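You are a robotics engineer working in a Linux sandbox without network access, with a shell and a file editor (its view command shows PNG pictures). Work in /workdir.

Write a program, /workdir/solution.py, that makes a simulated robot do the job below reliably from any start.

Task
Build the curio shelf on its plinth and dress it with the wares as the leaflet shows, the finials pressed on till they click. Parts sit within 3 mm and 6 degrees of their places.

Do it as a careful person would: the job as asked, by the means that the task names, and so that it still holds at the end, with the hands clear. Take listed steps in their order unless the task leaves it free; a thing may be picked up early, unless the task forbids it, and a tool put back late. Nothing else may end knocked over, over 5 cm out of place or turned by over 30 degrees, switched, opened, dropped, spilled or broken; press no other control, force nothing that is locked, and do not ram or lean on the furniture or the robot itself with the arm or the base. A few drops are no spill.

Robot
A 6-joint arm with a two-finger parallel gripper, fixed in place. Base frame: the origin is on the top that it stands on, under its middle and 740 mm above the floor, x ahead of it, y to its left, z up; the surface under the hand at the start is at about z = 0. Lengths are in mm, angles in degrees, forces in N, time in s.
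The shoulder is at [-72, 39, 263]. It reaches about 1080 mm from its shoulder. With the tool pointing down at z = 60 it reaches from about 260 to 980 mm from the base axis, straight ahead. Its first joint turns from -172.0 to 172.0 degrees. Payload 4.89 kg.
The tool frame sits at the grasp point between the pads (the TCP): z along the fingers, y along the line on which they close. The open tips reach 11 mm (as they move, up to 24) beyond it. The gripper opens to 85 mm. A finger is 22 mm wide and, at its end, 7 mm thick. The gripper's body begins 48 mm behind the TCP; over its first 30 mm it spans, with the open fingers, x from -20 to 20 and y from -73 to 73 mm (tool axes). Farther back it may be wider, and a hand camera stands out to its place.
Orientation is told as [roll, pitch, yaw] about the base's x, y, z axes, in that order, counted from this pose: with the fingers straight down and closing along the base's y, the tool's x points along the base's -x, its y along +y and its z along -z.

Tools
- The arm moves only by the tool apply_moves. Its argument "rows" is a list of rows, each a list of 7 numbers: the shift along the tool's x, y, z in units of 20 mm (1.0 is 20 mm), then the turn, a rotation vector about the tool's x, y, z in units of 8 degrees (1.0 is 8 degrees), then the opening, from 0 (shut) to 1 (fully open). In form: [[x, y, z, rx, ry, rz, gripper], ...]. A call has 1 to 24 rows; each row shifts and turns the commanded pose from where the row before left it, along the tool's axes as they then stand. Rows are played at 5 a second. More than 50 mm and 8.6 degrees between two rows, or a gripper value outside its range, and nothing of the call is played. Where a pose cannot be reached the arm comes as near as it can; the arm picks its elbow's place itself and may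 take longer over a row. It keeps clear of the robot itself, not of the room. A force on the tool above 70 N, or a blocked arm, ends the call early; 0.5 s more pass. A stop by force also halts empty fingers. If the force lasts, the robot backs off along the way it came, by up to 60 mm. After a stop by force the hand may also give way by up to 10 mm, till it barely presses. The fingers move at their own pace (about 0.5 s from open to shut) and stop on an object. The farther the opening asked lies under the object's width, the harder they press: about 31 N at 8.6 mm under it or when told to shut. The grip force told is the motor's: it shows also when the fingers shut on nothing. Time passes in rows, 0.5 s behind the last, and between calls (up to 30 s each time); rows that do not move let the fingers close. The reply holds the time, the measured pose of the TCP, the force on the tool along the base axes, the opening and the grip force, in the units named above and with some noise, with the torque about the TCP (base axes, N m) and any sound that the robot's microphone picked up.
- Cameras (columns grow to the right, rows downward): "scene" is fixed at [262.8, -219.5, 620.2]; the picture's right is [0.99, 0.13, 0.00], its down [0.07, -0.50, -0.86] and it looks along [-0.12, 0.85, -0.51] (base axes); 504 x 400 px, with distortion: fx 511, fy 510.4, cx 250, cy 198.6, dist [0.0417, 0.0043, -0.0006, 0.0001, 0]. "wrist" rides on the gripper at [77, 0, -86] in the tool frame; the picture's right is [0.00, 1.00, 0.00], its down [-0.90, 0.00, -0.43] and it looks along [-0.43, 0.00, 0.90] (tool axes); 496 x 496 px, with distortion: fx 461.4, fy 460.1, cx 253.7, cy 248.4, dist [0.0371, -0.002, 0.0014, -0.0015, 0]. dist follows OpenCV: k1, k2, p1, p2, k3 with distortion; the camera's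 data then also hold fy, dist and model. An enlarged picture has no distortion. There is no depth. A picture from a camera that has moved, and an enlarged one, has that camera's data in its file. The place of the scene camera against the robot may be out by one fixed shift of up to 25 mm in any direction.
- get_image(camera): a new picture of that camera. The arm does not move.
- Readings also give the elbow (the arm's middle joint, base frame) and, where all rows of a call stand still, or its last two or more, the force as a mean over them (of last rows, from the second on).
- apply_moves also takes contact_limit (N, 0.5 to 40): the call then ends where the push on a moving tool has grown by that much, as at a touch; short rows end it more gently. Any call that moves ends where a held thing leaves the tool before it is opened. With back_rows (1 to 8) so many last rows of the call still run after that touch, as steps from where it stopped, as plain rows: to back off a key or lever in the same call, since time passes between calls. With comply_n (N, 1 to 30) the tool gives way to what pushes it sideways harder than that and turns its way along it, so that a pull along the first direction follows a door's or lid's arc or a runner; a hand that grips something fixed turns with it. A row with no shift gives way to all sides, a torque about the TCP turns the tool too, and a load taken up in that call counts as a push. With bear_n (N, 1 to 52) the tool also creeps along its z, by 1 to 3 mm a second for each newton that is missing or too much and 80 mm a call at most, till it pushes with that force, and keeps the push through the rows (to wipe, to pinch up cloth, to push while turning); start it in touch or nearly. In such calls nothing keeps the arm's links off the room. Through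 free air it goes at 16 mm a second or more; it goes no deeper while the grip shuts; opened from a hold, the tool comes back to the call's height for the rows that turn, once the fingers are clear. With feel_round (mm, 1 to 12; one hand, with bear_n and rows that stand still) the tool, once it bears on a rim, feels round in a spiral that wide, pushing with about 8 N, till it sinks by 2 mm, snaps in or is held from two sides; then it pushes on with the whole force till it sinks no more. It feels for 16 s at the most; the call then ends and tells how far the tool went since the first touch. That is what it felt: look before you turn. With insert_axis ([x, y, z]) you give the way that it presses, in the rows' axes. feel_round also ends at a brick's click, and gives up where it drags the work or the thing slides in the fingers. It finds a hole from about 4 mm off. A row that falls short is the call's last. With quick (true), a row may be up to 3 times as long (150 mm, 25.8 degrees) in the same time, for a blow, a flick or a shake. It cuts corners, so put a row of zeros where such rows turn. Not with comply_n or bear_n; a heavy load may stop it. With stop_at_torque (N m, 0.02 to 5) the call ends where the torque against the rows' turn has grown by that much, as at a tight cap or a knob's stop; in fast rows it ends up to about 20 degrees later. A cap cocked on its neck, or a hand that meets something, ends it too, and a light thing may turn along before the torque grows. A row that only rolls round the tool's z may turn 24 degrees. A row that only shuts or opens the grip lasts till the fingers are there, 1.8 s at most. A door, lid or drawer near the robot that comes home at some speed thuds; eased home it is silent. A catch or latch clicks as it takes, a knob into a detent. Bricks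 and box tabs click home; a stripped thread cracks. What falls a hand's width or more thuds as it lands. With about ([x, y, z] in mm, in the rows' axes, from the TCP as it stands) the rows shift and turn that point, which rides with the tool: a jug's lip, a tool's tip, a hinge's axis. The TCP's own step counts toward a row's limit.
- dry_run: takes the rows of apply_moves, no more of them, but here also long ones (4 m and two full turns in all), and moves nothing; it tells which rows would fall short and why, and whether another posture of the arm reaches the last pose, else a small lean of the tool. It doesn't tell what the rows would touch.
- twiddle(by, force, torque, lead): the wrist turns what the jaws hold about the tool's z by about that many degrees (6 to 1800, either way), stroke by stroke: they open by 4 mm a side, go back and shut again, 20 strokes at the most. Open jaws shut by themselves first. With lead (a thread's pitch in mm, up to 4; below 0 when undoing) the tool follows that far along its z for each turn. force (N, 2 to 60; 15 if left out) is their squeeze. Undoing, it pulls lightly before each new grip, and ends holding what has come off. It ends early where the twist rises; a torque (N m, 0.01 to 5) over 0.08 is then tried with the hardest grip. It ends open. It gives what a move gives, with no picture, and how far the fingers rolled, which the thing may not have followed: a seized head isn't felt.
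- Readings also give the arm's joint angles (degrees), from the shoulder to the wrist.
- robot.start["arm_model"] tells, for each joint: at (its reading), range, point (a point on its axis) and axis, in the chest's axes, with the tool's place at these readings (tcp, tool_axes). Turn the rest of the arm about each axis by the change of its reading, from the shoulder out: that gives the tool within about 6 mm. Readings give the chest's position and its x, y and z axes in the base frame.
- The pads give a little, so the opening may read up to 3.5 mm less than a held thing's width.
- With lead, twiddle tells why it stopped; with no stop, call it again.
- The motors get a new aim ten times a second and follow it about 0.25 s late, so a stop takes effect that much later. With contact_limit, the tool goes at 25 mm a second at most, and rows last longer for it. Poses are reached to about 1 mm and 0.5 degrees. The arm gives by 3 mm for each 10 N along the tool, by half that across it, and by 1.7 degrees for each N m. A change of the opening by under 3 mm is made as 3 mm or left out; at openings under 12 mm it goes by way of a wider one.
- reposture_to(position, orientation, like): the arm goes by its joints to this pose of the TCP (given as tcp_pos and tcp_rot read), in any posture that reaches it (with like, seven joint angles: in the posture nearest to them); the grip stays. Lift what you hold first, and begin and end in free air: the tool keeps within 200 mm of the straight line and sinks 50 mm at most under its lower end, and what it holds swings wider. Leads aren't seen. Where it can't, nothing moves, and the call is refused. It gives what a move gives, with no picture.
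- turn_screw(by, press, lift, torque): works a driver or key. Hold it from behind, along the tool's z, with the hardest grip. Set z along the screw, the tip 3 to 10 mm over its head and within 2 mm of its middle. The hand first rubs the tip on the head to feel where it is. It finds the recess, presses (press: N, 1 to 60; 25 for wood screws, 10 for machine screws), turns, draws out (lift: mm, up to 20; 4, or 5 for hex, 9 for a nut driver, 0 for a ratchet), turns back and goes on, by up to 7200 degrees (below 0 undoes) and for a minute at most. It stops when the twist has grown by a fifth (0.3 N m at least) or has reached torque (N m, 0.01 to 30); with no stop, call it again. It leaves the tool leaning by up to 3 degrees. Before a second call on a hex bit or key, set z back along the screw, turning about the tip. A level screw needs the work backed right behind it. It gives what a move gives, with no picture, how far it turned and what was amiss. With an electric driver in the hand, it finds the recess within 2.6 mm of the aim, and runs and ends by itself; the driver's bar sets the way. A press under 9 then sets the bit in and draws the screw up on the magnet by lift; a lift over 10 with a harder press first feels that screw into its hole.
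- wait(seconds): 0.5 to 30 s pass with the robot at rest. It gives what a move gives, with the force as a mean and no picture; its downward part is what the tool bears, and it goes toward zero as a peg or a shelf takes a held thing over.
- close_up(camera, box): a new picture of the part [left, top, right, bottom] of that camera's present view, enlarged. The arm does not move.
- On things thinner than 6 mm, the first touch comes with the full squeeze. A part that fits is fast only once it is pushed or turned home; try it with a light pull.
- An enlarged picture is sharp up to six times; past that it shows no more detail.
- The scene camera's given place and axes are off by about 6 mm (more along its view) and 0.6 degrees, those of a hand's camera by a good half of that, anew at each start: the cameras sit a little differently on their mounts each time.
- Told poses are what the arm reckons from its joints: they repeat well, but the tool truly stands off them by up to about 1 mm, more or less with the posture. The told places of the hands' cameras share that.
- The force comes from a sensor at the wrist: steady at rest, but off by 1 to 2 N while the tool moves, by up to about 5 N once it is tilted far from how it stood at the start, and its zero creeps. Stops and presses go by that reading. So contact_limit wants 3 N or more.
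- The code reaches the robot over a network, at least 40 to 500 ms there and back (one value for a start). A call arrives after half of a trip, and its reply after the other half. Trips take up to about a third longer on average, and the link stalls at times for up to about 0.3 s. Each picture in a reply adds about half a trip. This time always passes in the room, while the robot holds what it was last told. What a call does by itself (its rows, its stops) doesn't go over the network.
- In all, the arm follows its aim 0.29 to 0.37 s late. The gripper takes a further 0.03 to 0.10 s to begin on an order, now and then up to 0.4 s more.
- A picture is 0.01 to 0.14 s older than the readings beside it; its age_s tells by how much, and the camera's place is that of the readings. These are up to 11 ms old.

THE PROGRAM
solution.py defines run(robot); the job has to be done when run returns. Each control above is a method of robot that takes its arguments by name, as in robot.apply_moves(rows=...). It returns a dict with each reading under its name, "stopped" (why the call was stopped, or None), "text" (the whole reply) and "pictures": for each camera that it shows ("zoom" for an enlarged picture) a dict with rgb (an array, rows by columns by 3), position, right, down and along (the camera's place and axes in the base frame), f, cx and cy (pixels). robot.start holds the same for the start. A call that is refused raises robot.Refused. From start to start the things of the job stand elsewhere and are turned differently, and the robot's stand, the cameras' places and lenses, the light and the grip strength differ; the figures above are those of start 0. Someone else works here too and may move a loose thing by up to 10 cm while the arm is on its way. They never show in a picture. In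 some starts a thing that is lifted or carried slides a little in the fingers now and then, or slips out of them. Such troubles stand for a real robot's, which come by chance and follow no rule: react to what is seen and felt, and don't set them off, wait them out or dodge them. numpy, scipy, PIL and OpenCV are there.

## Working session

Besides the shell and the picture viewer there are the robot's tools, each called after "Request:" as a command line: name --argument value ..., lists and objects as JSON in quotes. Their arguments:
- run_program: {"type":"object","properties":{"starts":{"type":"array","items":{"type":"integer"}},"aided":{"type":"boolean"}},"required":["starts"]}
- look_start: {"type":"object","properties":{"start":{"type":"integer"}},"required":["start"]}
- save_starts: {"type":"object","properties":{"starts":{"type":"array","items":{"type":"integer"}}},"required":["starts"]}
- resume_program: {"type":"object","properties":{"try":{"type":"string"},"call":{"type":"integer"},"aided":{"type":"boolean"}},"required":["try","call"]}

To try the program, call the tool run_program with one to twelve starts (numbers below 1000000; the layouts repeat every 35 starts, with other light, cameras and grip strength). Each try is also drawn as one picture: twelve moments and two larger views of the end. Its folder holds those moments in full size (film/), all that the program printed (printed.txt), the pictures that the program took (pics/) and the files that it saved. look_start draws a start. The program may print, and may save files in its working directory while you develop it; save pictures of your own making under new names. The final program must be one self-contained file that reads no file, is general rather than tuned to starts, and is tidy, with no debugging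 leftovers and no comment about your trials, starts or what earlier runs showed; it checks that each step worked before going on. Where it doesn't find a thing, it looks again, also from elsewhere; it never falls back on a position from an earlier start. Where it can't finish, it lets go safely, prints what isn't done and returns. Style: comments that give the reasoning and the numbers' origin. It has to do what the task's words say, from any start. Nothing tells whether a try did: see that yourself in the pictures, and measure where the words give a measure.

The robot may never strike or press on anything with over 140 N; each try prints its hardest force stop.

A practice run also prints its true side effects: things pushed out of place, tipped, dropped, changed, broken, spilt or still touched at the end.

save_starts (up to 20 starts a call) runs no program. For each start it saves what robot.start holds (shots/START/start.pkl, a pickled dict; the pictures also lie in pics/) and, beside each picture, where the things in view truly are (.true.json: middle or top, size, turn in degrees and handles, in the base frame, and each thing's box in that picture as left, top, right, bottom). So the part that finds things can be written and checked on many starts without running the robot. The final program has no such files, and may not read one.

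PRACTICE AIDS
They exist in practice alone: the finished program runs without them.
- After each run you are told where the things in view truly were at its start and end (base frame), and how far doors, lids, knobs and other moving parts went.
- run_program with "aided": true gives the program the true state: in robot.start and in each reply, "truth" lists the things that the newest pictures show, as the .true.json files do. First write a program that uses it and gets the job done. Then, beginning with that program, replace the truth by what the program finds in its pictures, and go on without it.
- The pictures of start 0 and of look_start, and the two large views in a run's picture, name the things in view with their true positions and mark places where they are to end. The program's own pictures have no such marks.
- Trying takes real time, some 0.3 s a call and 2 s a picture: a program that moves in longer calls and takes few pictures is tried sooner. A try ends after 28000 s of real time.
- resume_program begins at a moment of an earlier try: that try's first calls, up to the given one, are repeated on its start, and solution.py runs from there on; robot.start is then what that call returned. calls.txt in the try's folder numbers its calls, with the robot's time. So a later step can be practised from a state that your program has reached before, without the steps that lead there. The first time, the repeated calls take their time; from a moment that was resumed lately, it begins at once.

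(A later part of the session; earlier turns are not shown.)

View /workdir/v/a.png

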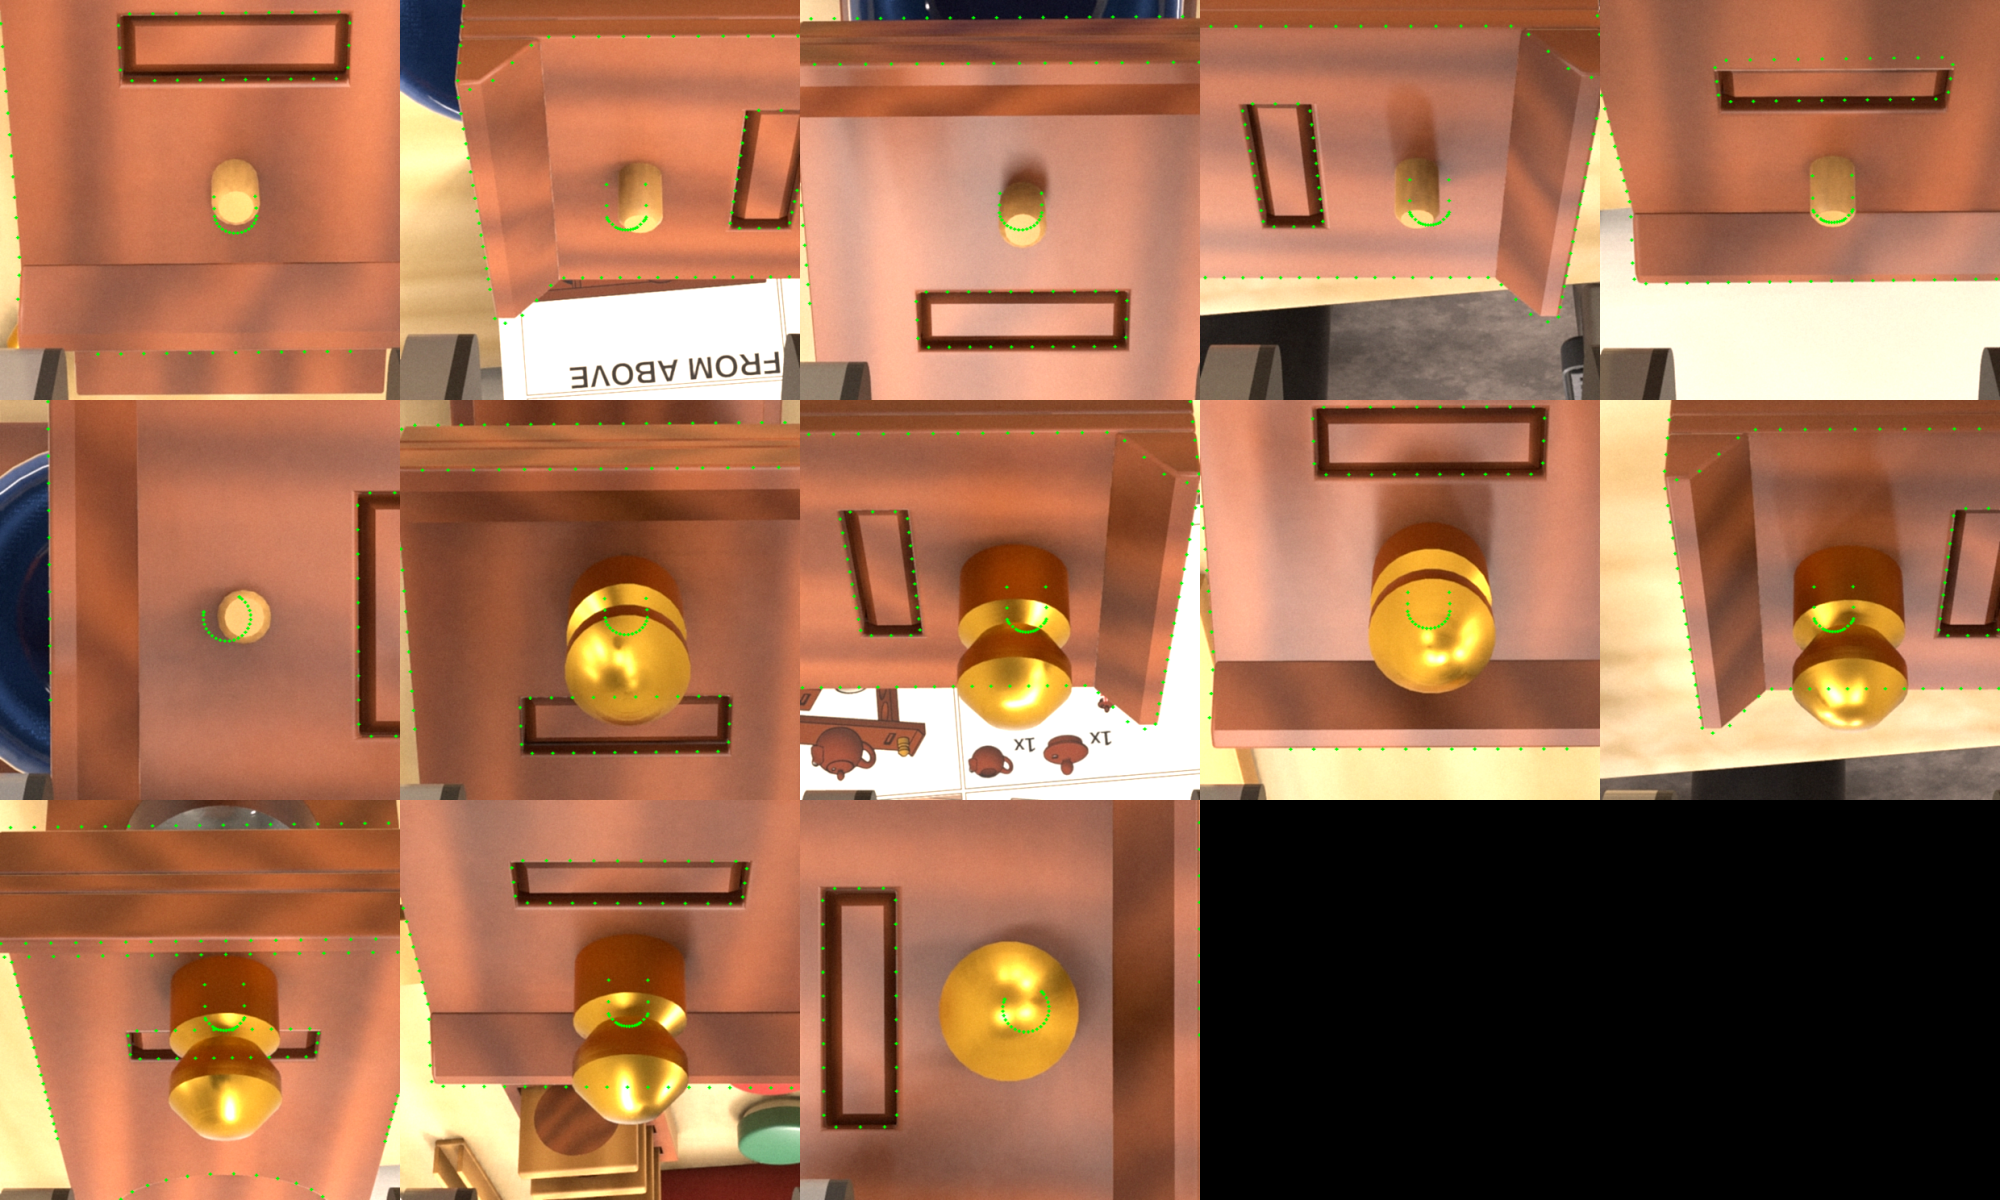

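```bash
cd /workdir/dev; ls -la; wc -l a_shapes.py b_vision.py c_arm.py d_world.py e_job.py wrap.py; cat a_shapes.py
```

```text
total 444
drwxr-xr-x  2 agent agent   4096 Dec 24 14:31 .
drwxr-xr-x 10 agent agent   4096 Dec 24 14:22 ..
-rw-r--r--  1 agent agent  13381 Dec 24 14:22 a_shapes.py
-rw-r--r--  1 agent agent  22237 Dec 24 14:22 b_vision.py
-rw-r--r--  1 agent agent 144464 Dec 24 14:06 bound.pkl
-rwxr-xr-x  1 agent agent    190 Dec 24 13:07 build.sh
-rw-r--r--  1 agent agent  11591 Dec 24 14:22 c_arm.py
-rw-r--r--  1 agent agent  17897 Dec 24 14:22 d_world.py
-rw-r--r--  1 agent agent   4367 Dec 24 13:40 dv.py
-rw-r--r--  1 agent agent   1188 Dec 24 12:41 e1.py
-rw-r--r--  1 agent agent   1471 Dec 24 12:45 e2.py
-rw-r--r--  1 agent agent    667 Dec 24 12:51 e3.py
-rw-r--r--  1 agent agent  18750 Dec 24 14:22 e_job.py
-rw-r--r--  1 agent agent    519 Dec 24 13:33 last.py
-rw-r--r--  1 agent agent   4743 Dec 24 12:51 lib0.py
-rw-r--r--  1 agent agent    845 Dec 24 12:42 m1.py
-rw-r--r--  1 agent agent    720 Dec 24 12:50 m2.py
-rw-r--r--  1 agent agent    396 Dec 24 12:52 m3.py
-rw-r--r--  1 agent agent   1742 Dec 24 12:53 m4.py
-rw-r--r--  1 agent agent    765 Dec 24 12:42 mont.py
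-rw-r--r--  1 agent agent    278 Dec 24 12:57 mount20.pkl
-rw-r--r--  1 agent agent    844 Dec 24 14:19 moved.py
-rw-r--r--  1 agent agent    589 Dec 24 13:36 ov.py
-rw-r--r--  1 agent agent    565 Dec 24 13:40 refit.py
-rw-r--r--  1 agent agent    397 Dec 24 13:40 resume.py
-rw-r--r--  1 agent agent   3505 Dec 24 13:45 shapefit.py
-rw-r--r--  1 agent agent    617 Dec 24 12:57 t1.py
-rw-r--r--  1 agent agent   2000 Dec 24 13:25 t10.py
-rw-r--r--  1 agent agent    563 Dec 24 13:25 t11.py
-rw-r--r--  1 agent agent    902 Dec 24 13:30 t12.py
-rw-r--r--  1 agent agent    276 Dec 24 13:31 t13.py
-rw-r--r--  1 agent agent   2060 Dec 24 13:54 t14.py
-rw-r--r--  1 agent agent   1052 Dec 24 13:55 t15.py
-rw-r--r--  1 agent agent   1696 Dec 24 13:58 t16.py
-rw-r--r--  1 agent agent    437 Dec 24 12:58 t2.py
-rw-r--r--  1 agent agent    131 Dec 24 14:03 t20.py
-rw-r--r--  1 agent agent   1415 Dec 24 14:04 t21.py
-rw-r--r--  1 agent agent   1094 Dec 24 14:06 t22.py
-rw-r--r--  1 agent agent    580 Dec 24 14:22 t23.py
-rw-r--r--  1 agent agent    778 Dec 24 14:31 t24.py
-rw-r--r--  1 agent agent    663 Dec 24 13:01 t3.py
-rw-r--r--  1 agent agent    724 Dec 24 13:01 t4.py
-rw-r--r--  1 agent agent    758 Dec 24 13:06 t5.py
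-rw-r--r--  1 agent agent   1238 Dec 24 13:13 t6.py
-rw-r--r--  1 agent agent    509 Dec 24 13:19 t7.py
-rw-r--r--  1 agent agent    859 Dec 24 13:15 t8.py
-rw-r--r--  1 agent agent   1219 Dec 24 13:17 t9.py
-rwxr-xr-x  1 agent agent    106 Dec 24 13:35 tr.sh
-rw-r--r--  1 agent agent   1712 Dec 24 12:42 util.py
-rw-r--r--  1 agent agent   3366 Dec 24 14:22 wrap.py
-rw-r--r--  1 agent agent    717 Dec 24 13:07 x1.py
-rw-r--r--  1 agent agent   1508 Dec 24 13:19 x2.py
-rw-r--r--  1 agent agent   1075 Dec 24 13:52 x3.py
-rw-r--r--  1 agent agent   1140 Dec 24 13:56 x4.py
-rw-r--r--  1 agent agent    955 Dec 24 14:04 x5.py
-rw-r--r--  1 agent agent    496 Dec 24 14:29 x6.py
  319 a_shapes.py
  422 b_vision.py
  238 c_arm.py
  353 d_world.py
  396 e_job.py
   60 wrap.py
 1788 total
"""Builds the curio shelf on its plinth and dresses it, in the order of the leaflet.

The hand camera finds every part by fitting a model of its edges to pictures: on the table, in
the fingers and in its place. Lengths are in mm, angles in degrees, forces in N.
"""
import functools
import itertools
from collections import namedtuple

import cv2
import numpy as np
from numpy.linalg import inv as inverse
from scipy.linalg import eigh
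from scipy.ndimage import distance_transform_edt
from scipy.spatial import ConvexHull
from scipy.spatial.distance import cdist
from scipy.spatial.transform import Rotation

# ------------------------------------------------------------------------------------------------
# Poses (4 x 4 matrices)
# ------------------------------------------------------------------------------------------------

X, Y, Z = np.eye(3)


def unit(v):
    return v / np.maximum(np.linalg.norm(v, axis=-1, keepdims=True), 1e-9)


def pose(position=(0, 0, 0), axes=np.eye(3)):
    T = np.eye(4)
    T[:3, :3], T[:3, 3] = axes, position
    return T


def shift(x, y, z):
    return pose((x, y, z))


def turn(axis, degrees=1.0):
    """A turn about the origin by the rotation vector axis * degrees."""
    return pose(axes=cv2.Rodrigues(np.radians(np.asarray(axis, float) * degrees))[0])


def carry(T, points):
    return np.asarray(points, float) @ T[:3, :3].T + T[:3, 3]


def turn_vector(T):
    return Rotation.from_matrix(T[:3, :3]).as_rotvec(degrees=True)


def nudged(T, change):
    """T shifted by change[:3] and turned by change[3:], both along its own axes."""
    return T @ shift(*change[:3]) @ turn(change[3:])


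def difference(A, B):
    """The change with which nudged(A, change) is B."""
    D = inverse(A) @ B
    return np.r_[D[:3, 3], turn_vector(D)]


def heading(v):
    return np.degrees(np.arctan2(v[1], v[0]))


def angle_between(u, v):
    return np.degrees(np.arccos(np.clip(unit(u) @ unit(v), -1, 1)))


def apart(A, B):
    return np.linalg.norm(A[:3, 3] - B[:3, 3])


# ------------------------------------------------------------------------------------------------
# Shapes of the parts (sizes measured in close pictures of the kit)
# ------------------------------------------------------------------------------------------------

SMOOTH, CREASE, RIM = 0, 1, 2       # an edge shows only in outline / always / as the rim of a hole


def block(xs, ys, zs):
    return np.array(list(itertools.product(xs, ys, zs)), float)


def ring(radius, z, count=32):
    a = np.arange(count) * 2 * np.pi / count
    return np.column_stack([radius * np.cos(a), radius * np.sin(a), np.full(count, float(z))])


def turned(*profile):
    """A convex solid of revolution about z, from (radius, z) pairs."""
    return np.vstack([ring(r, z) for r, z in profile])


def tube(*stations):
    """A chain of convex pieces along (x, z, radius) stations in the plane y = 0."""
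    S = np.array(stations, float)
    along = unit(np.gradient(S[:, :2], axis=0))
    rings = [np.array([x, 0, z]) + ring(r, 0, 12)[:, :2] @ np.array([[-dz, 0, dx], [0, 1, 0]])
             for (x, z, r), (dx, dz) in zip(S, along)]
    return [np.vstack(pair) for pair in zip(rings, rings[1:])]


def surface_points(solid, spacing):
    """Points all over a convex solid's faces, about spacing mm apart."""
    points = [solid]
    for a, b, c in solid[ConvexHull(solid).simplices]:
        count = int(max(map(np.linalg.norm, (b - a, c - a, c - b))) * 1.5 / spacing) + 2
        s, t = np.mgrid[0:1:count * 1j, 0:1:count * 1j].reshape(2, -1, 1)
        points.append((a + s * (b - a) + t * (c - a))[(s + t)[:, 0] < 1.001])
    points = np.vstack(points)
    return points[np.unique((points / spacing).round(), axis=0, return_index=True)[1]]


class Shape:
    """A union of convex solids, with the rims of its holes given as (polygon, face normal).

    It keeps points along all edges, about 3 mm apart, which are what is fitted to pictures.
    """

    def __init__(self, colour, solids, rims=()):
        self.colour, self.solids, self.rims = colour, solids, list(rims)
        self.round = all(np.allclose(s.mean(0)[:2], 0) and len(s) % 32 == 0 for s in solids)
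        hulls = [ConvexHull(s) for s in solids]
        self.planes = [np.unique(h.equations.round(5), axis=0) for h in hulls]
        self.corners = np.vstack(solids)
        self.low, self.high = self.corners.min(0), self.corners.max(0)
        self.middle = (self.low + self.high) / 2
        self.radius = np.linalg.norm(self.corners - self.middle, axis=1).max()

        rows = []
        for index, hull in enumerate(hulls):
            own = np.vstack([self._edge_points(*edge) for edge in self._hull_edges(hull)])
            others = self.planes[:index] + self.planes[index + 1:]
            rows.append(own[self.depth(own[:, :3], others) < -0.05])    # seams are no edges
        for polygon, normal in self.rims:
            for a, b in zip(polygon, np.roll(polygon, -1, axis=0)):
                away = unit((a + b) / 2 - polygon.mean(0))
                rows.append(self._edge_points(a, b, normal, normal, away, RIM))
        rows = np.vstack(rows)
        self.point, self.step, self.face1, self.face2, self.inward = np.split(rows[:, :15], 5, 1)
        self.kind = rows[:, 15].astype(int)

        # Points well inside, for colour checks.
        inside = np.random.default_rng(0).uniform(self.low, self.high, (4000, 3))
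        self.core = inside[self.depth(inside) > 1.5][:150]

    def skin(self):
        return np.vstack([surface_points(solid, 8) for solid in self.solids])

    @staticmethod
    def _hull_edges(hull):
        for i, (corners, neighbours) in enumerate(zip(hull.simplices, hull.neighbors)):
            for opposite, j in enumerate(neighbours):
                n1, n2 = hull.equations[i, :3], hull.equations[j, :3]
                if i < j and n1 @ n2 < 0.9999:
                    a, b = hull.points[np.delete(corners, opposite)]
                    # Faces under 55 degrees apart (chamfers) are shaded too much alike to show.
                    yield a, b, n1, n2, -unit(n1 + n2), CREASE if n1 @ n2 < 0.57 else SMOOTH

    @staticmethod
    def _edge_points(a, b, face1, face2, inward, kind):
        count = max(1, round(np.linalg.norm(b - a) / 3))
        points = a + (np.arange(count)[:, None] + 0.5) / count * (b - a)
        rest = np.r_[(b - a) / count, face1, face2, inward, kind]
        return np.column_stack([points, np.tile(rest, (count, 1))])

    def depth(self, points, planes=None):
        """How far points lie inside the shape; negative outside."""
        depth = np.full(len(points), -np.inf)
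        for p in self.planes if planes is None else planes:
            depth = np.maximum(depth, -(points @ p[:, :3].T + p[:, 3]).max(1))
        return depth

    def hides(self, points, eye, grow):
        """Which points the shape, grown by so many mm, hides from the eye."""
        hidden = np.zeros(len(points), bool)
        rays = eye - points
        t = np.clip(((self.middle - points) * rays).sum(1) / (rays ** 2).sum(1), 0, 1)
        near = np.linalg.norm(points + t[:, None] * rays - self.middle, axis=1) < self.radius + 5
        if near.any():
            for p in self.planes:
                height = points[near] @ p[:, :3].T + p[:, 3] - grow
                rate = rays[near] @ p[:, :3].T
                t = -height / np.where(np.abs(rate) < 1e-9, 1e-9, rate)
                enters = np.where(rate < -1e-9, t, 0).max(1)
                leaves = np.where(rate >= -1e-9, t, 1).min(1)
                hidden[near] |= np.maximum(enters, 0) < np.minimum(leaves, 1)
        return hidden


def joined(pieces):
    """One wooden shape from (shape, pose) pairs."""
    return Shape("wood", [carry(T, solid) for shape, T in pieces for solid in shape.solids],
                 [(carry(T, rim), T[:3, :3] @ normal)
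                  for shape, T in pieces for rim, normal in shape.rims])


def slot(x, z, normal=Z):
    """The rim of an 8.8 x 28.8 mm slot: 0.4 mm of play round a tenon."""
    corners = [(-4.4, -14.4), (4.4, -14.4), (4.4, 14.4), (-4.4, 14.4)]
    return np.array([(x + dx, y, z) for dx, y in corners]), normal


def recess(x, z, radius):
    return ring(radius, z) + x * X, Z


def upright(height, windows, radius):
    """Origin in the middle of the lower shoulder; a chamfered 9 mm tenon at either end."""
    def tenon(shoulder, way):
        return np.vstack([block((-4, 4), (-14, 14), (shoulder, shoulder + 7.5 * way)),
                          block((-2.5, 2.5), (-12.5, 12.5), (shoulder + 9 * way,))])
    rims = [(ring(radius, 0)[:, [2, 0, 1]] + (5 * side, 0, z), side * X)
            for z in windows for side in (-1, 1)]
    body = block((-5, 5), (-29, 29), (0, height))
    return Shape("wood", [body, tenon(0, -1), tenon(height, 1)], rims)


def board(length, slots, recess_x, recess_radius=17, extras=()):
    """Origin in the middle of the underside."""
    rims = [slot(x, 10) for x in slots] + [slot(x, 0, -Z) for x in slots]
    body = block((-length / 2, length / 2), (-29, 29), (0, 10))
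    return Shape("wood", [body, *extras], rims + [recess(recess_x, 10, recess_radius)])


def cup(colour):
    bowl = turned((13, 0), (17.5, 4), (20.5, 9), (22, 15), (22.4, 24))
    lip = turned((22.4, 23.5), (24, 25.8), (23.6, 27.3), (22.5, 28))
    return Shape(colour, [bowl, lip], [(ring(20.8, 28), Z)])


PIN_X = 92              # the top board's pins for the finials
PIN_HEIGHT = 8
RECESS_DEPTH = 2.5
LID_SEAT = 40.5           # the lid's foot above the teapot's
PLINTH = Shape("wood", [block((-145, 145), (-42, 42), (0, 22))],
               [slot(x, 22) for x in (-120, 0, 120)] + [recess(x, 22, 17) for x in (-60, 62)])
NAME_PLATE = block(np.arange(-18, 19, 4), (-42,), (8, 11, 14))      # on the front, at -y
SHORT, MEDIUM = upright(40, [20], 12), upright(60, [30], 17)
TALL, TALLEST = upright(90, [25, 65], 14), upright(110, [30.7, 79.3], 16)
LONG_BOARD = board(180, (-72, -44, 48, 72), 0)
SHORT_BOARD = board(130, (-49, -21, 47), 15)
TOP_BOARD = board(224, (-72, 72), 0, 22.5, [solid * (side, 1, 1) for side in (-1, 1) for solid in (
    np.vstack([block((102.5, 112), (-29, 29), (10,)), block((109, 112), (-29, 29), (18,))]),
    turned((2.7, 10), (2.7, 9 + PIN_HEIGHT), (1.9, 10 + PIN_HEIGHT)) + PIN_X * X)])
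RED_CUP, WHITE_CUP, BLUE_CUP = cup("red"), cup("white"), cup("blue")
VASE = Shape("celadon", [
    turned((13.2, 0), (20.2, 25), (24, 48.4), (21.6, 56), (18.2, 63), (9.3, 68)),
    turned((8.7, 66), (8.7, 76.5)), turned((8.7, 76.5), (11.8, 81))])
TEAPOT = Shape("wood", [
    turned((19.8, 0), (26.3, 6), (30.7, 15), (31.9, 23), (30.7, 32), (27, 41), (21.6, 46.5)),
    *tube((-26.6, 38.7, 5.5), (-36, 43, 4.8), (-43.7, 41.3, 4.3), (-47.7, 33.6, 4),
          (-46.6, 24.2, 3.9), (-40.6, 16.5, 4), (-30.2, 13.1, 5.2)),
    *tube((26.4, 26.8, 13.7), (27.9, 33.3, 11.5), (31.7, 41.4, 7), (35.6, 47.5, 3.6))],
    [(ring(15, 46.5), Z), (ring(17.7, 48.6), Z)])
LID = Shape("wood", [
    turned((13.6, 0), (13.6, 6)), turned((16.7, 6), (17.2, 7.5), (16.7, 9.2), (10, 12), (3, 14)),
    turned((2.7, 14), (4.4, 18), (4.9, 21), (4.2, 25), (1.5, 27))])
FINIAL = Shape("brass", [
    turned((7.5, 0), (7.5, 9), (4.5, 12)), turned((4.5, 12), (7.4, 16), (7.2, 18), (4.3, 21.3), (0.5, 23))],
    [(ring(3.2, 0), -Z)])
LEAFLET = Shape("print", [np.vstack([block((-210, 210), (0, 183), (0,)),      # it leans back
                                     block((-210, 210), (143,), (270,))])])
LEAFLET_FOOT = Shape("print", [block((-210, 210), (0, 40), (0, 4))])

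# The rack holds the uprights 32 mm apart, in this order, with their shoulders 18 mm up.
RACK_ORDER = (TALLEST, TALL, MEDIUM, SHORT, MEDIUM, SHORT)
RACK_PLACES = [shift(32 * i - 80, 0, 18) for i in range(6)]
RACK = Shape("wood", [block((-96, 96), (-33, 33), (0, 18))])
FULL_RACK = joined(list(zip(RACK_ORDER, RACK_PLACES)))



BOARDS = (LONG_BOARD, SHORT_BOARD, TOP_BOARD)
UPRIGHTS = (SHORT, MEDIUM, TALL, TALLEST)
CUPS = (RED_CUP, WHITE_CUP, BLUE_CUP)


def resting(shape, axis, degrees):
    """The pose of a shape that is tipped over so far and lies on the table, its middle at the origin."""
    T = turn(axis, degrees) @ shift(*-shape.middle)
    return shift(0, 0, -carry(T, shape.corners)[:, 2].min()) @ T


def rests(shape):
    """The ways a part can lie on the table, the usual one first."""
    if shape in UPRIGHTS:
        return [resting(shape, Y, 90)]
    if shape is FINIAL:
        return [resting(shape, Y, 90), np.eye(4)]
    return [np.eye(4)]


def is_upright(T):
    return T[2, 2] > 0.95


def is_spun(shape, T):
    """Whether the shape at pose T looks the same however it is turned about the vertical."""
    return shape.round and abs(T[2, 2]) > 0.95


def like_poses(shape, T):
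    """The poses in which the shape looks just as it does at T."""
    step = 20 if shape.round else 180 if shape in UPRIGHTS or shape is TOP_BOARD else 360
    return [T @ turn(Z, yaw) for yaw in range(0, 360, step)]


def nearest_like(shape, T, near):
    """Of the poses in which the shape looks as it does at T, the one turned least from near."""
    if shape.round:
        axis = unit(np.cross(near[:3, 2], T[:3, 2]))
        return pose(T[:3, 3], (turn(axis, angle_between(near[:3, 2], T[:3, 2])) @ near)[:3, :3])
    return min(like_poses(shape, T), key=lambda U: np.linalg.norm(difference(near, U)[3:]))
```

```bash
cd /workdir/dev; cat b_vision.py
```

```text
# ------------------------------------------------------------------------------------------------
# Pictures
# ------------------------------------------------------------------------------------------------

# The hand camera in the tool frame; its axes are the picture's right, its down and its view.
MOUNT = pose((76.8, 0, -86.1), np.array([[0, 1, 0], [-0.9028, 0, -0.43], [-0.43, 0, 0.9028]]).T)
PICTURE, FOCAL = 496, 461       # its size and focal length in pixels


def ramp(value, zero, one):
    return np.clip((value - zero) / (one - zero), 0, 1)


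def finger_reach(gap):
    """How far the tips stand beyond the TCP: they swing on 57 mm links, from 24 to 11 mm."""
    return 24 - 57.15 + np.sqrt(57.15 ** 2 - (gap / 2 - 6) ** 2)


def finger_solids(gap):
    """Pad, its backing and the links of either finger, in the tool frame."""
    tip, y = finger_reach(gap), gap / 2
    one = [block((-11, 11), (y, y + 7.5), (tip - 38, tip)),
           block((-8, 8), (y + 7, y + 14), (tip - 42, tip - 6)),
           np.vstack([block((-20, 20), (y - 1, y + 30), (tip - 38, tip - 55)),
                      block((-20, 20), (5, 70), (-80,))])]
    return one + [solid * (1, -1, 1) for solid in one]


class View:
    """A hand camera picture without distortion, with the colours of the kit marked in it."""

    def __init__(self, picture, gap, optics):
        self.optics = optics
        f = picture["f"]
        self.K = np.array([[f, 0, picture["cx"]], [0, picture.get("fy", f), picture["cy"]],
                           [0, 0, 1]])
        u, _, vt = np.linalg.svd(np.array([picture[k] for k in ("right", "down", "along")]).T)
        self.told = pose(picture["position"], u @ vt)
        self.tool = self.told @ inverse(MOUNT)
        rgb = np.asarray(picture["rgb"], np.float32)
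        self.size = rgb.shape[1::-1]
        self.usable = np.ones(rgb.shape[:2], np.float32)
        if "dist" in picture:
            maps = cv2.initUndistortRectifyMap(self.K, np.asarray(picture["dist"], float), None,
                                               self.K, self.size, cv2.CV_32FC1)
            rgb = cv2.remap(rgb, *maps, cv2.INTER_CUBIC, borderMode=cv2.BORDER_REPLICATE)
            self.usable = cv2.remap(self.usable, *maps, cv2.INTER_NEAREST)
        self.rgb = np.clip(rgb, 0, 255).astype(np.uint8)
        self.fingers = self.silhouette([carry(self.tool, s) for s in finger_solids(gap)])
        # Until the mount is calibrated the fingers may show up to 5 mm off.
        margin = int(f / 110 * (1.5 if optics.calibrated else 5))
        self.usable *= 1 - cv2.dilate(self.fingers, np.ones((2 * margin + 1,) * 2, np.uint8))
        self._cache = {}

    @property
    def camera(self):
        return self.told @ self.optics.mount_error

    def project(self, points, camera=None):
        """Pixels and depths of points in the base frame."""
        local = carry(inverse(self.camera if camera is None else camera), points)
        depth = np.maximum(local[:, 2], 1.0)
        return (local[:, :2] / depth[:, None]) * np.diag(self.K)[:2] + self.K[:2, 2], depth

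    def silhouette(self, solids):
        mask = np.zeros(self.size[::-1], np.uint8)
        for solid in solids:
            pixels, depth = self.project(solid)
            if (depth > 5).sum() > 2:
                outline = cv2.convexHull(np.round(pixels[depth > 5] * 8).astype(np.int32))
                cv2.fillConvexPoly(mask, outline, 1, shift=3)
        return mask

    def apart_from(self, things):
        """1 for the pixels that show none of these (shape, pose) pairs, else 0."""
        covered = self.silhouette([carry(T, s) for shape, T in things for s in shape.solids])
        return 1 - cv2.dilate(covered, np.ones((5, 5), np.uint8))

    @staticmethod
    def sample(image, pixels):
        p = np.asarray(pixels, np.float32).reshape(len(pixels), -1, 2)
        values = cv2.remap(image, p[..., 0], p[..., 1], cv2.INTER_LINEAR)
        return values.reshape(pixels.shape[:-1] + image.shape[2:])

    def level(self, image, z, corner, cell, cells):
        """The image as it lies on the level plane at z, on a grid of cells from a corner."""
        plane = np.array([[cell, 0, corner[0]], [0, cell, corner[1]], [0, 0, z], [0, 0, 1]])
        H = self.K @ (inverse(self.camera) @ plane)[:3]
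        ahead = np.add.outer(H[2, 1] * np.arange(cells), H[2, 0] * np.arange(cells)) + H[2, 2] > 0
        flags = cv2.INTER_LINEAR | cv2.WARP_INVERSE_MAP
        return cv2.warpPerspective(image, H, (cells, cells), flags=flags) * ahead

    def chroma(self):
        """log(R/G), log(G/B) and log G. The 8 counts added keep grain in the dark from showing."""
        logs = np.log(cv2.GaussianBlur(self.rgb.astype(np.float32), (0, 0), 0.9) + 8)
        return logs[..., 0] - logs[..., 1], logs[..., 1] - logs[..., 2], logs[..., 1]

    def shading(self):
        """The picture on a square-root scale, where edges in light and in shade count alike."""
        return cv2.GaussianBlur(np.sqrt(self.rgb.astype(np.float32) + 4), (0, 0), 0.7)

    def mask(self, colour):
        """How well each pixel matches a colour, from 0 to 1."""
        if not self._cache:
            red, yellow, light = self.chroma()
            # The table takes out the colour cast: it stands (0.14, 0.27) off grey, at hue 62.
            red, yellow = red - self.optics.table[0] + 0.14, yellow - self.optics.table[1] + 0.27
            hue, strength = np.degrees(np.arctan2(yellow, red)), np.hypot(red, yellow)
            redder = red - 0.14 - 0.35 * (yellow - 0.27)
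            table = (ramp(np.abs(redder), 0.10, 0.05) * ramp(yellow, 0.08, 0.15)
                     * ramp(yellow, 0.62, 0.5))
            sure = table > 0.9
            bright = light - (np.median(light[sure]) if sure.sum() > 3000 else np.log(160))
            masks = dict(
                table=table * ramp(bright, -1.2, -0.9),
                wood=ramp(redder, 0.05, 0.12) * ramp(hue, 2, 9) * ramp(hue, 60, 52),
                red=ramp(np.abs(hue), 18, 11) * ramp(strength, 0.1, 0.25),
                blue=ramp(np.abs(hue + 115), 50, 35) * ramp(strength, 0.08, 0.16),
                celadon=ramp(np.abs((hue - 150 + 180) % 360 - 180), 55, 40)
                * ramp(strength, 0.07, 0.14),
                white=ramp(strength, 0.15, 0.09) * ramp(bright, -0.9, -0.6),
                brass=ramp(np.abs(hue - 76), 18, 12) * ramp(strength, 0.48, 0.62),
                dark=ramp(bright, -0.55, -0.75) * ramp(strength, 0.22, 0.15))
            # Printed paper is white with marks all over it; walls are white too, but plain.
            marks = ramp(cv2.blur(light, (9, 9)) - light, 0.05, 0.12) * self.usable
            masks["print"] = (ramp(cv2.GaussianBlur(marks, (0, 0), 14), 0.03, 0.07) * (1 - table)
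                              * ramp(cv2.GaussianBlur(masks["white"], (0, 0), 14), 0.25, 0.4))
            self._cache = {k: (m * 255).astype(np.uint8) for k, m in masks.items()}
        return self._cache[colour].astype(np.float32) / 255 * self.usable


class Optics:
    """What is learnt about the hand camera in a run: its mount's error and the table's colour."""

    def __init__(self):
        self.mount_error = np.eye(4)
        self.calibrated = False
        self.table = (0.14, 0.29)

    def learn_table(self, views):
        """The table is the commonest light, yellowish colour."""
        red, yellow, light = np.concatenate(
            [np.array(v.chroma())[:, ::4, ::4].reshape(3, -1) for v in views], axis=1)
        near = (np.abs(red - 0.15) < 0.14) & (np.abs(yellow - 0.42) < 0.27) & (light > np.log(80))
        if near.any():
            self.table = (float(np.median(red[near])), float(np.median(yellow[near])))


# ------------------------------------------------------------------------------------------------
# Fitting shapes to pictures
# ------------------------------------------------------------------------------------------------

# support: the share of the visible edges that the pictures show where the model has them;
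# fill: the share of the body that has its colour; seen: the length of visible edge, in mm.
Fit = namedtuple("Fit", "pose support fill seen")

EDGE_CONTRAST = 0.22    # least step of the shading per pixel; grain and wood figure stay under it


def visible_edges(view, shape, T, others):
    """Indices of the shape's edge points that show in the view, and which are on its outline."""
    eye = carry(inverse(T), view.camera[:3, 3])
    to_eye = unit(eye - shape.point)
    facing1, facing2 = (to_eye * shape.face1).sum(1), (to_eye * shape.face2).sum(1)
    outline = (facing1 > 0) != (facing2 > 0)
    inner = (shape.kind != SMOOTH) & (np.minimum(facing1, facing2) > 0.04)
    index = np.flatnonzero(outline | inner)
    if len(index):
        index = index[view.sample(view.usable, view.project(carry(T, shape.point[index]))[0]) > 0.99]
    if len(index):
        index = index[~shape.hides(shape.point[index], eye, -0.2)]
    for other, U in others:
        if len(index):
            eye = carry(inverse(U), view.camera[:3, 3])
            points = carry(inverse(U) @ T, shape.point[index])
            # Started 1.5 mm towards the eye, a ray doesn't count what the part merely touches.
            index = index[~other.hides(points + 1.5 * unit(eye - points), eye, 0.2)]
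    return index, outline[index]


class EdgeSearch:
    """The steps of shading found across each of a shape's visible edges in one view."""

    def __init__(self, view, shape, T, others, reach):
        self.view = view
        index, outline = visible_edges(view, shape, T, others)
        self.points = shape.point[index]
        if not len(index):
            return
        self.pixels, depth = view.project(carry(T, self.points))
        step = view.project(carry(T, self.points + shape.step[index]))[0] - self.pixels
        inward = view.project(carry(T, self.points + shape.inward[index]))[0] - self.pixels
        self.scale = view.K[0, 0] / depth                                   # pixels per mm
        self.length = np.linalg.norm(step, axis=1) / self.scale
        along = unit(step)
        self.normals = along[:, ::-1] * (1, -1)
        self.normals *= np.where((self.normals * inward).sum(1) > 0, -1, 1)[:, None]

        half = int(np.clip(reach * np.median(self.scale), 3, 60)) + 3
        self.offsets = np.arange(-half, half + 1.0)
        lines = self.pixels[:, None] + self.offsets[:, None] * self.normals[:, None]
        shading = view.shading()
        profile = sum(view.sample(shading, lines + k * along[:, None]) for k in (-1.5, 0, 1.5)) / 3
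        change = np.linalg.norm(np.gradient(profile, axis=1), axis=2)
        # The part's side of an edge can't be table, nor can the other side of a crease. Glaze
        # mirrors the table at a grazing angle, so the test is made 2 mm in.
        table, inset = view.mask("table"), np.maximum(2 * self.scale, 2)[:, None] * self.normals
        change_ok = 1 - view.sample(table, lines - inset[:, None])
        crease = ~outline & (shape.kind[index] == CREASE)
        change_ok[crease] *= 1 - view.sample(table, lines + inset[:, None] / 2)[crease]
        before, after = np.roll(change, 1, axis=1), np.roll(change, -1, axis=1)
        peak = (change >= before) & (change > after) & (change > EDGE_CONTRAST) & (change_ok > 0.3)
        peak &= view.sample(view.usable, lines) > 0.99
        peak[:, :2] = peak[:, -2:] = False
        self.strength = peak * np.sqrt(np.minimum(change, 2.0)) * change_ok
        self.places = self.offsets + 0.5 * (before - after) / np.minimum(
            before - 2 * change + after, -1e-6) * peak

    def misses(self, T, camera=None):
        """How many pixels each step lies from the model's edge at pose T."""
        moved = self.view.project(carry(T, self.points), camera)[0] - self.pixels
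        return self.places - (moved * self.normals).sum(1)[:, None]

    def best(self, T, spread):
        """For each edge point the likeliest step within about spread mm: its place and weight."""
        width = np.maximum(spread * self.scale, 0.8)[:, None]
        likely = self.strength / (1 + (self.misses(T) / width) ** 2) ** 2
        rows, pick = np.arange(len(likely)), likely.argmax(1)
        weight = likely[rows, pick] * self.length / np.maximum(width[:, 0], 1) ** 2
        return self.places[rows, pick], weight

    def residuals(self, T, places, camera=None):
        moved = self.view.project(carry(T, self.points), camera)[0] - self.pixels
        return (moved * self.normals).sum(1) - places

    def supported(self, T):
        """The length of edge with a step within 0.6 mm (1.3 pixels at least) of it."""
        close = np.abs(self.misses(T)) < np.maximum(0.6 * self.scale, 1.3)[:, None]
        return self.length[(close & (self.strength > 0)).any(1)].sum()


def linearised(function, count):
    """The value and the derivatives, at zero, of a function of count numbers."""
    now = function(np.zeros(count))
    return now, np.column_stack([(function(0.01 * e) - now) / 0.01 for e in np.eye(count)])


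def newton_step(residuals, count):
    now, jacobian = linearised(residuals, count)
    return -np.linalg.lstsq(jacobian, now, rcond=None)[0]


def coarse_fit(searches, start, whiten, reach):
    """The pose that lays the most edge on steps of shading, from a grid round start.

    A plain descent would settle on whatever edges lie nearest, such as those of a slot behind.
    """
    rates = [linearised(lambda change: s.residuals(nudged(start, change), 0), 6)[1] for s in searches]
    in_mm = np.vstack([r / s.scale[:, None] for r, s in zip(rates, searches)])
    # The grid runs along the three changes that the freedom allows and the pictures show most.
    shown, ways = eigh(in_mm.T @ in_mm / len(in_mm), whiten.T @ whiten)
    shown, ways = np.sqrt(np.maximum(shown[3:], 1e-9)), ways[:, 3:]
    spacing = max(0.5, reach / 13, 0.7 / max(np.median(s.scale) for s in searches))
    counts = (np.minimum(2.5 * shown, 0.8 * reach) / spacing).astype(int)
    grid = np.array(list(itertools.product(*(range(-n, n + 1) for n in counts)))) * spacing / shown
    score = -1.5 * (grid ** 2).sum(1)
    for s, rate in zip(searches, rates):
        every = slice(None, None, len(rate) // 150 + 1)
        width = np.maximum(1.2 * spacing * s.scale[every], 1.2)[:, None, None]
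        near = np.exp(-0.5 * ((s.places[every, None] - s.offsets[:, None]) / width) ** 2)
        evidence = (near * np.minimum(s.strength[every, None], 0.8)).max(2)
        evidence *= s.length[every, None] * every.step
        columns = np.clip((grid @ (rate[every] @ ways).T - s.offsets[0]).round(), 0, len(s.offsets) - 1)
        score += evidence[np.arange(len(evidence)), columns.astype(int)].sum(1)
    return nudged(start, ways @ grid[score.argmax()]), spacing


def search_edges(views, shape, T, others, reach):
    searches = [EdgeSearch(view, shape, T, others, reach) for view in views]
    return [s for s in searches if len(s.points)]


def colour_fill(views, shape, T, others=()):
    """The share of the shape's body, as far as it is in sight, that has its colour."""
    right = total = 0.0
    points = carry(T, shape.core)
    for view in views:
        pixels = view.project(points)[0]
        seen = view.sample(view.usable, pixels)
        for other, U in others:
            seen *= ~other.hides(carry(inverse(U), points), carry(inverse(U), view.camera[:3, 3]), 0)
        right += view.sample(view.mask(shape.colour), pixels) @ seen
        total += seen.sum()
    return right / max(total, 1)


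def fit(views, shape, start, freedom, others=(), reach=4.0):
    """Fits the shape's edges to the views, from a pose that is up to reach mm off.

    freedom tells how far the pose may stray from start along and about its own axes, as six
    standard deviations or as a 6 x 6 matrix that whitens the change. others are (shape, pose)
    pairs that may hide it.
    """
    whiten = np.diag(1 / np.asarray(freedom, float)) if np.ndim(freedom) == 1 else freedom
    searches = search_edges(views, shape, start, others, 1.2 * reach)
    if not searches:
        return Fit(start, 0.0, 0.0, 0.0)
    T, spacing = coarse_fit(searches, start, whiten, reach)
    for spreads in ([2 * spacing, 1.3 * spacing], [0.5, 0.3, 0.2]):
        searches = search_edges(views, shape, T, others, 1.5 * spreads[0] + 0.5)
        if not searches:
            return Fit(start, 0.0, 0.0, 0.0)
        for spread in np.repeat(spreads, 2):
            picks = [s.best(T, spread) for s in searches]

            def residuals(change):
                U = nudged(T, change)
                # Neighbouring points err together, so 10 mm of edge count as one measurement.
                edges = [s.residuals(U, places) * np.sqrt(weight / 10)
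                         for s, (places, weight) in zip(searches, picks)]
                return np.concatenate(edges + [whiten @ difference(start, U)])
            T = nudged(T, newton_step(residuals, 6))
    seen = sum(s.length.sum() for s in searches)
    support = sum(s.supported(T) for s in searches) / max(seen, 1)
    dbgfit(views,shape,start,whiten,others,reach,T)
    return Fit(T, support, colour_fill(views, shape, T, others), seen)


def on_level(T, height=0.5, lean=0.15, slide=50):
    """The freedom of a thing that rests on a level top: it may only slide and turn about z."""
    freedom = np.array([slide, slide, height, lean, lean, 0.6 * slide])
    return np.diag(1 / freedom) @ np.kron(np.eye(2), T[:3, :3])


def in_fingers(grip, slide):
    """The freedom of a held part: it can slide and turn in the pads' plane, and hardly otherwise."""
    R, p = grip[:3, :3], grip[:3, 3]
    to_tool = np.block([[R, np.radians(np.cross(p, R.T).T)], [np.zeros((3, 3)), R]])
    return np.diag(1 / np.array([slide, 0.8, slide, 0.8, 1.3 * slide, 0.8])) @ to_tool


def track(view, shape, T, freedom, others):
    """Fits a shape that should be at pose T; freedom(slide) tells how it may have moved.

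    Some changes hardly show, such as the distance of a cup seen from above. So a large one is
    believed only if it fits clearly better than a small one.
    """
    near = fit([view], shape, T, freedom(1), others, 2.5)
    if near.support > 0.88:
        return near
    far = fit([view], shape, T, freedom(6), others, 10)
    return far if far.support > near.support + 0.1 else near


def calibrate(optics, views, shape, T, others):
    """Finds the error of the camera's mount, and the pose of a shape that all the views show."""
    poses = [fit([view], shape, T, on_level(T, 3, 0.3), others, 7.0).pose for view in views]
    searches = [(s, s.best(U, 0.3)) for view, U in zip(views, poses)
                for s in search_edges([view], shape, U, others, 1.0)]
    start = T
    for spread in (None, None, None, 1.0, 0.6, 0.4, 0.3):
        if spread:
            searches = [(s, s.best(T, spread)) for s, _ in searches]

        def residuals(change):
            U, error = nudged(T, change[:6]), nudged(optics.mount_error, change[6:])
            edges = [s.residuals(U, places, s.view.told @ error) * np.sqrt(weight / 10)
                     for s, (places, weight) in searches]
            # The mount is said to be off by some 3.5 mm and 0.35 degrees.
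            mount = difference(np.eye(4), error) / (3, 3, 3, 0.3, 0.3, 0.3)
            return np.concatenate(edges + [mount, on_level(start, 0.2, 0.05) @ difference(start, U)])
        change = newton_step(residuals, 12)
        T, optics.mount_error = nudged(T, change[:6]), nudged(optics.mount_error, change[6:])
    optics.calibrated = True
    return T


def candidates(views, shape, rest, centre, radius, count, yaws, others):
    """Likely poses within radius of centre, for a shape that rests as in the pose rest.

    Three level slices of the shape are slid over maps of where the views have its colour at
    those heights; its colour in a band round a slice counts against a place.
    """
    cell = 2.0 if shape.radius < 200 else 5.0
    corners = carry(rest, shape.corners)
    reach = int((np.hypot(*corners[:, :2].T).max() + 10) / cell) + 1
    cells = 2 * (int(radius / cell) + reach) + 1
    corner = np.asarray(centre[:2]) - cell * (cells // 2)
    grid = np.mgrid[-reach:reach + 1, -reach:reach + 1][::-1].reshape(2, -1).T * cell
    low, high = corners[:, 2].min(), min(corners[:, 2].max(), 90 + rest[2, 3])
    masks = [np.array([v.mask(shape.colour), v.mask("table"), v.usable]) * v.apart_from(others)
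             for v in views]
    layers = []
    for z in low + (high - low) * np.array([0.2, 0.5, 0.8]):
        own, table, seen = sum(np.array([v.level(m, z, corner, cell, cells) for m in three])
                               for v, three in zip(views, masks))
        # Table seen through a place rules it out; another colour may only stand before it.
        occupied = own / (own + 3 * table + 0.4 * np.maximum(seen - own - table, 0) + 0.02)
        points = carry(inverse(rest), np.column_stack([grid, np.full(len(grid), z)]))
        inside = (shape.depth(points) > 0).reshape(2 * reach + 1, -1)
        if inside.any():
            away = distance_transform_edt(~inside) * cell
            band = (away > cell) & (away < 5 + 2 * cell)
            layers.append((occupied.astype(np.float32), inside, band))
    inside_area, band_area = (sum(layer[k].sum() for layer in layers) for k in (1, 2))
    best, best_yaw = -1.0, 0.0
    for yaw in yaws:
        spin = cv2.getRotationMatrix2D((reach, reach), -float(yaw), 1)
        score = 0
        for occupied, inside, band in layers:
            kernel = (inside / inside_area - 0.7 * band / band_area).astype(np.float32)
            score += cv2.matchTemplate(occupied, cv2.warpAffine(kernel, spin, kernel.shape),
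                                       cv2.TM_CCORR)
        best_yaw, best = np.where(score > best, yaw, best_yaw), np.maximum(score, best)
    found = []
    while len(found) < count and best.max() > 0.25:
        row, column = np.unravel_index(best.argmax(), best.shape)
        x, y = corner + cell * (np.array([column, row]) + reach)
        found.append(shift(x, y, 0) @ turn(Z, best_yaw[row, column]) @ rest)
        cv2.circle(best, (int(column), int(row)), int(max(12, 0.4 * shape.radius) / cell), -1, -1)
    return found
```

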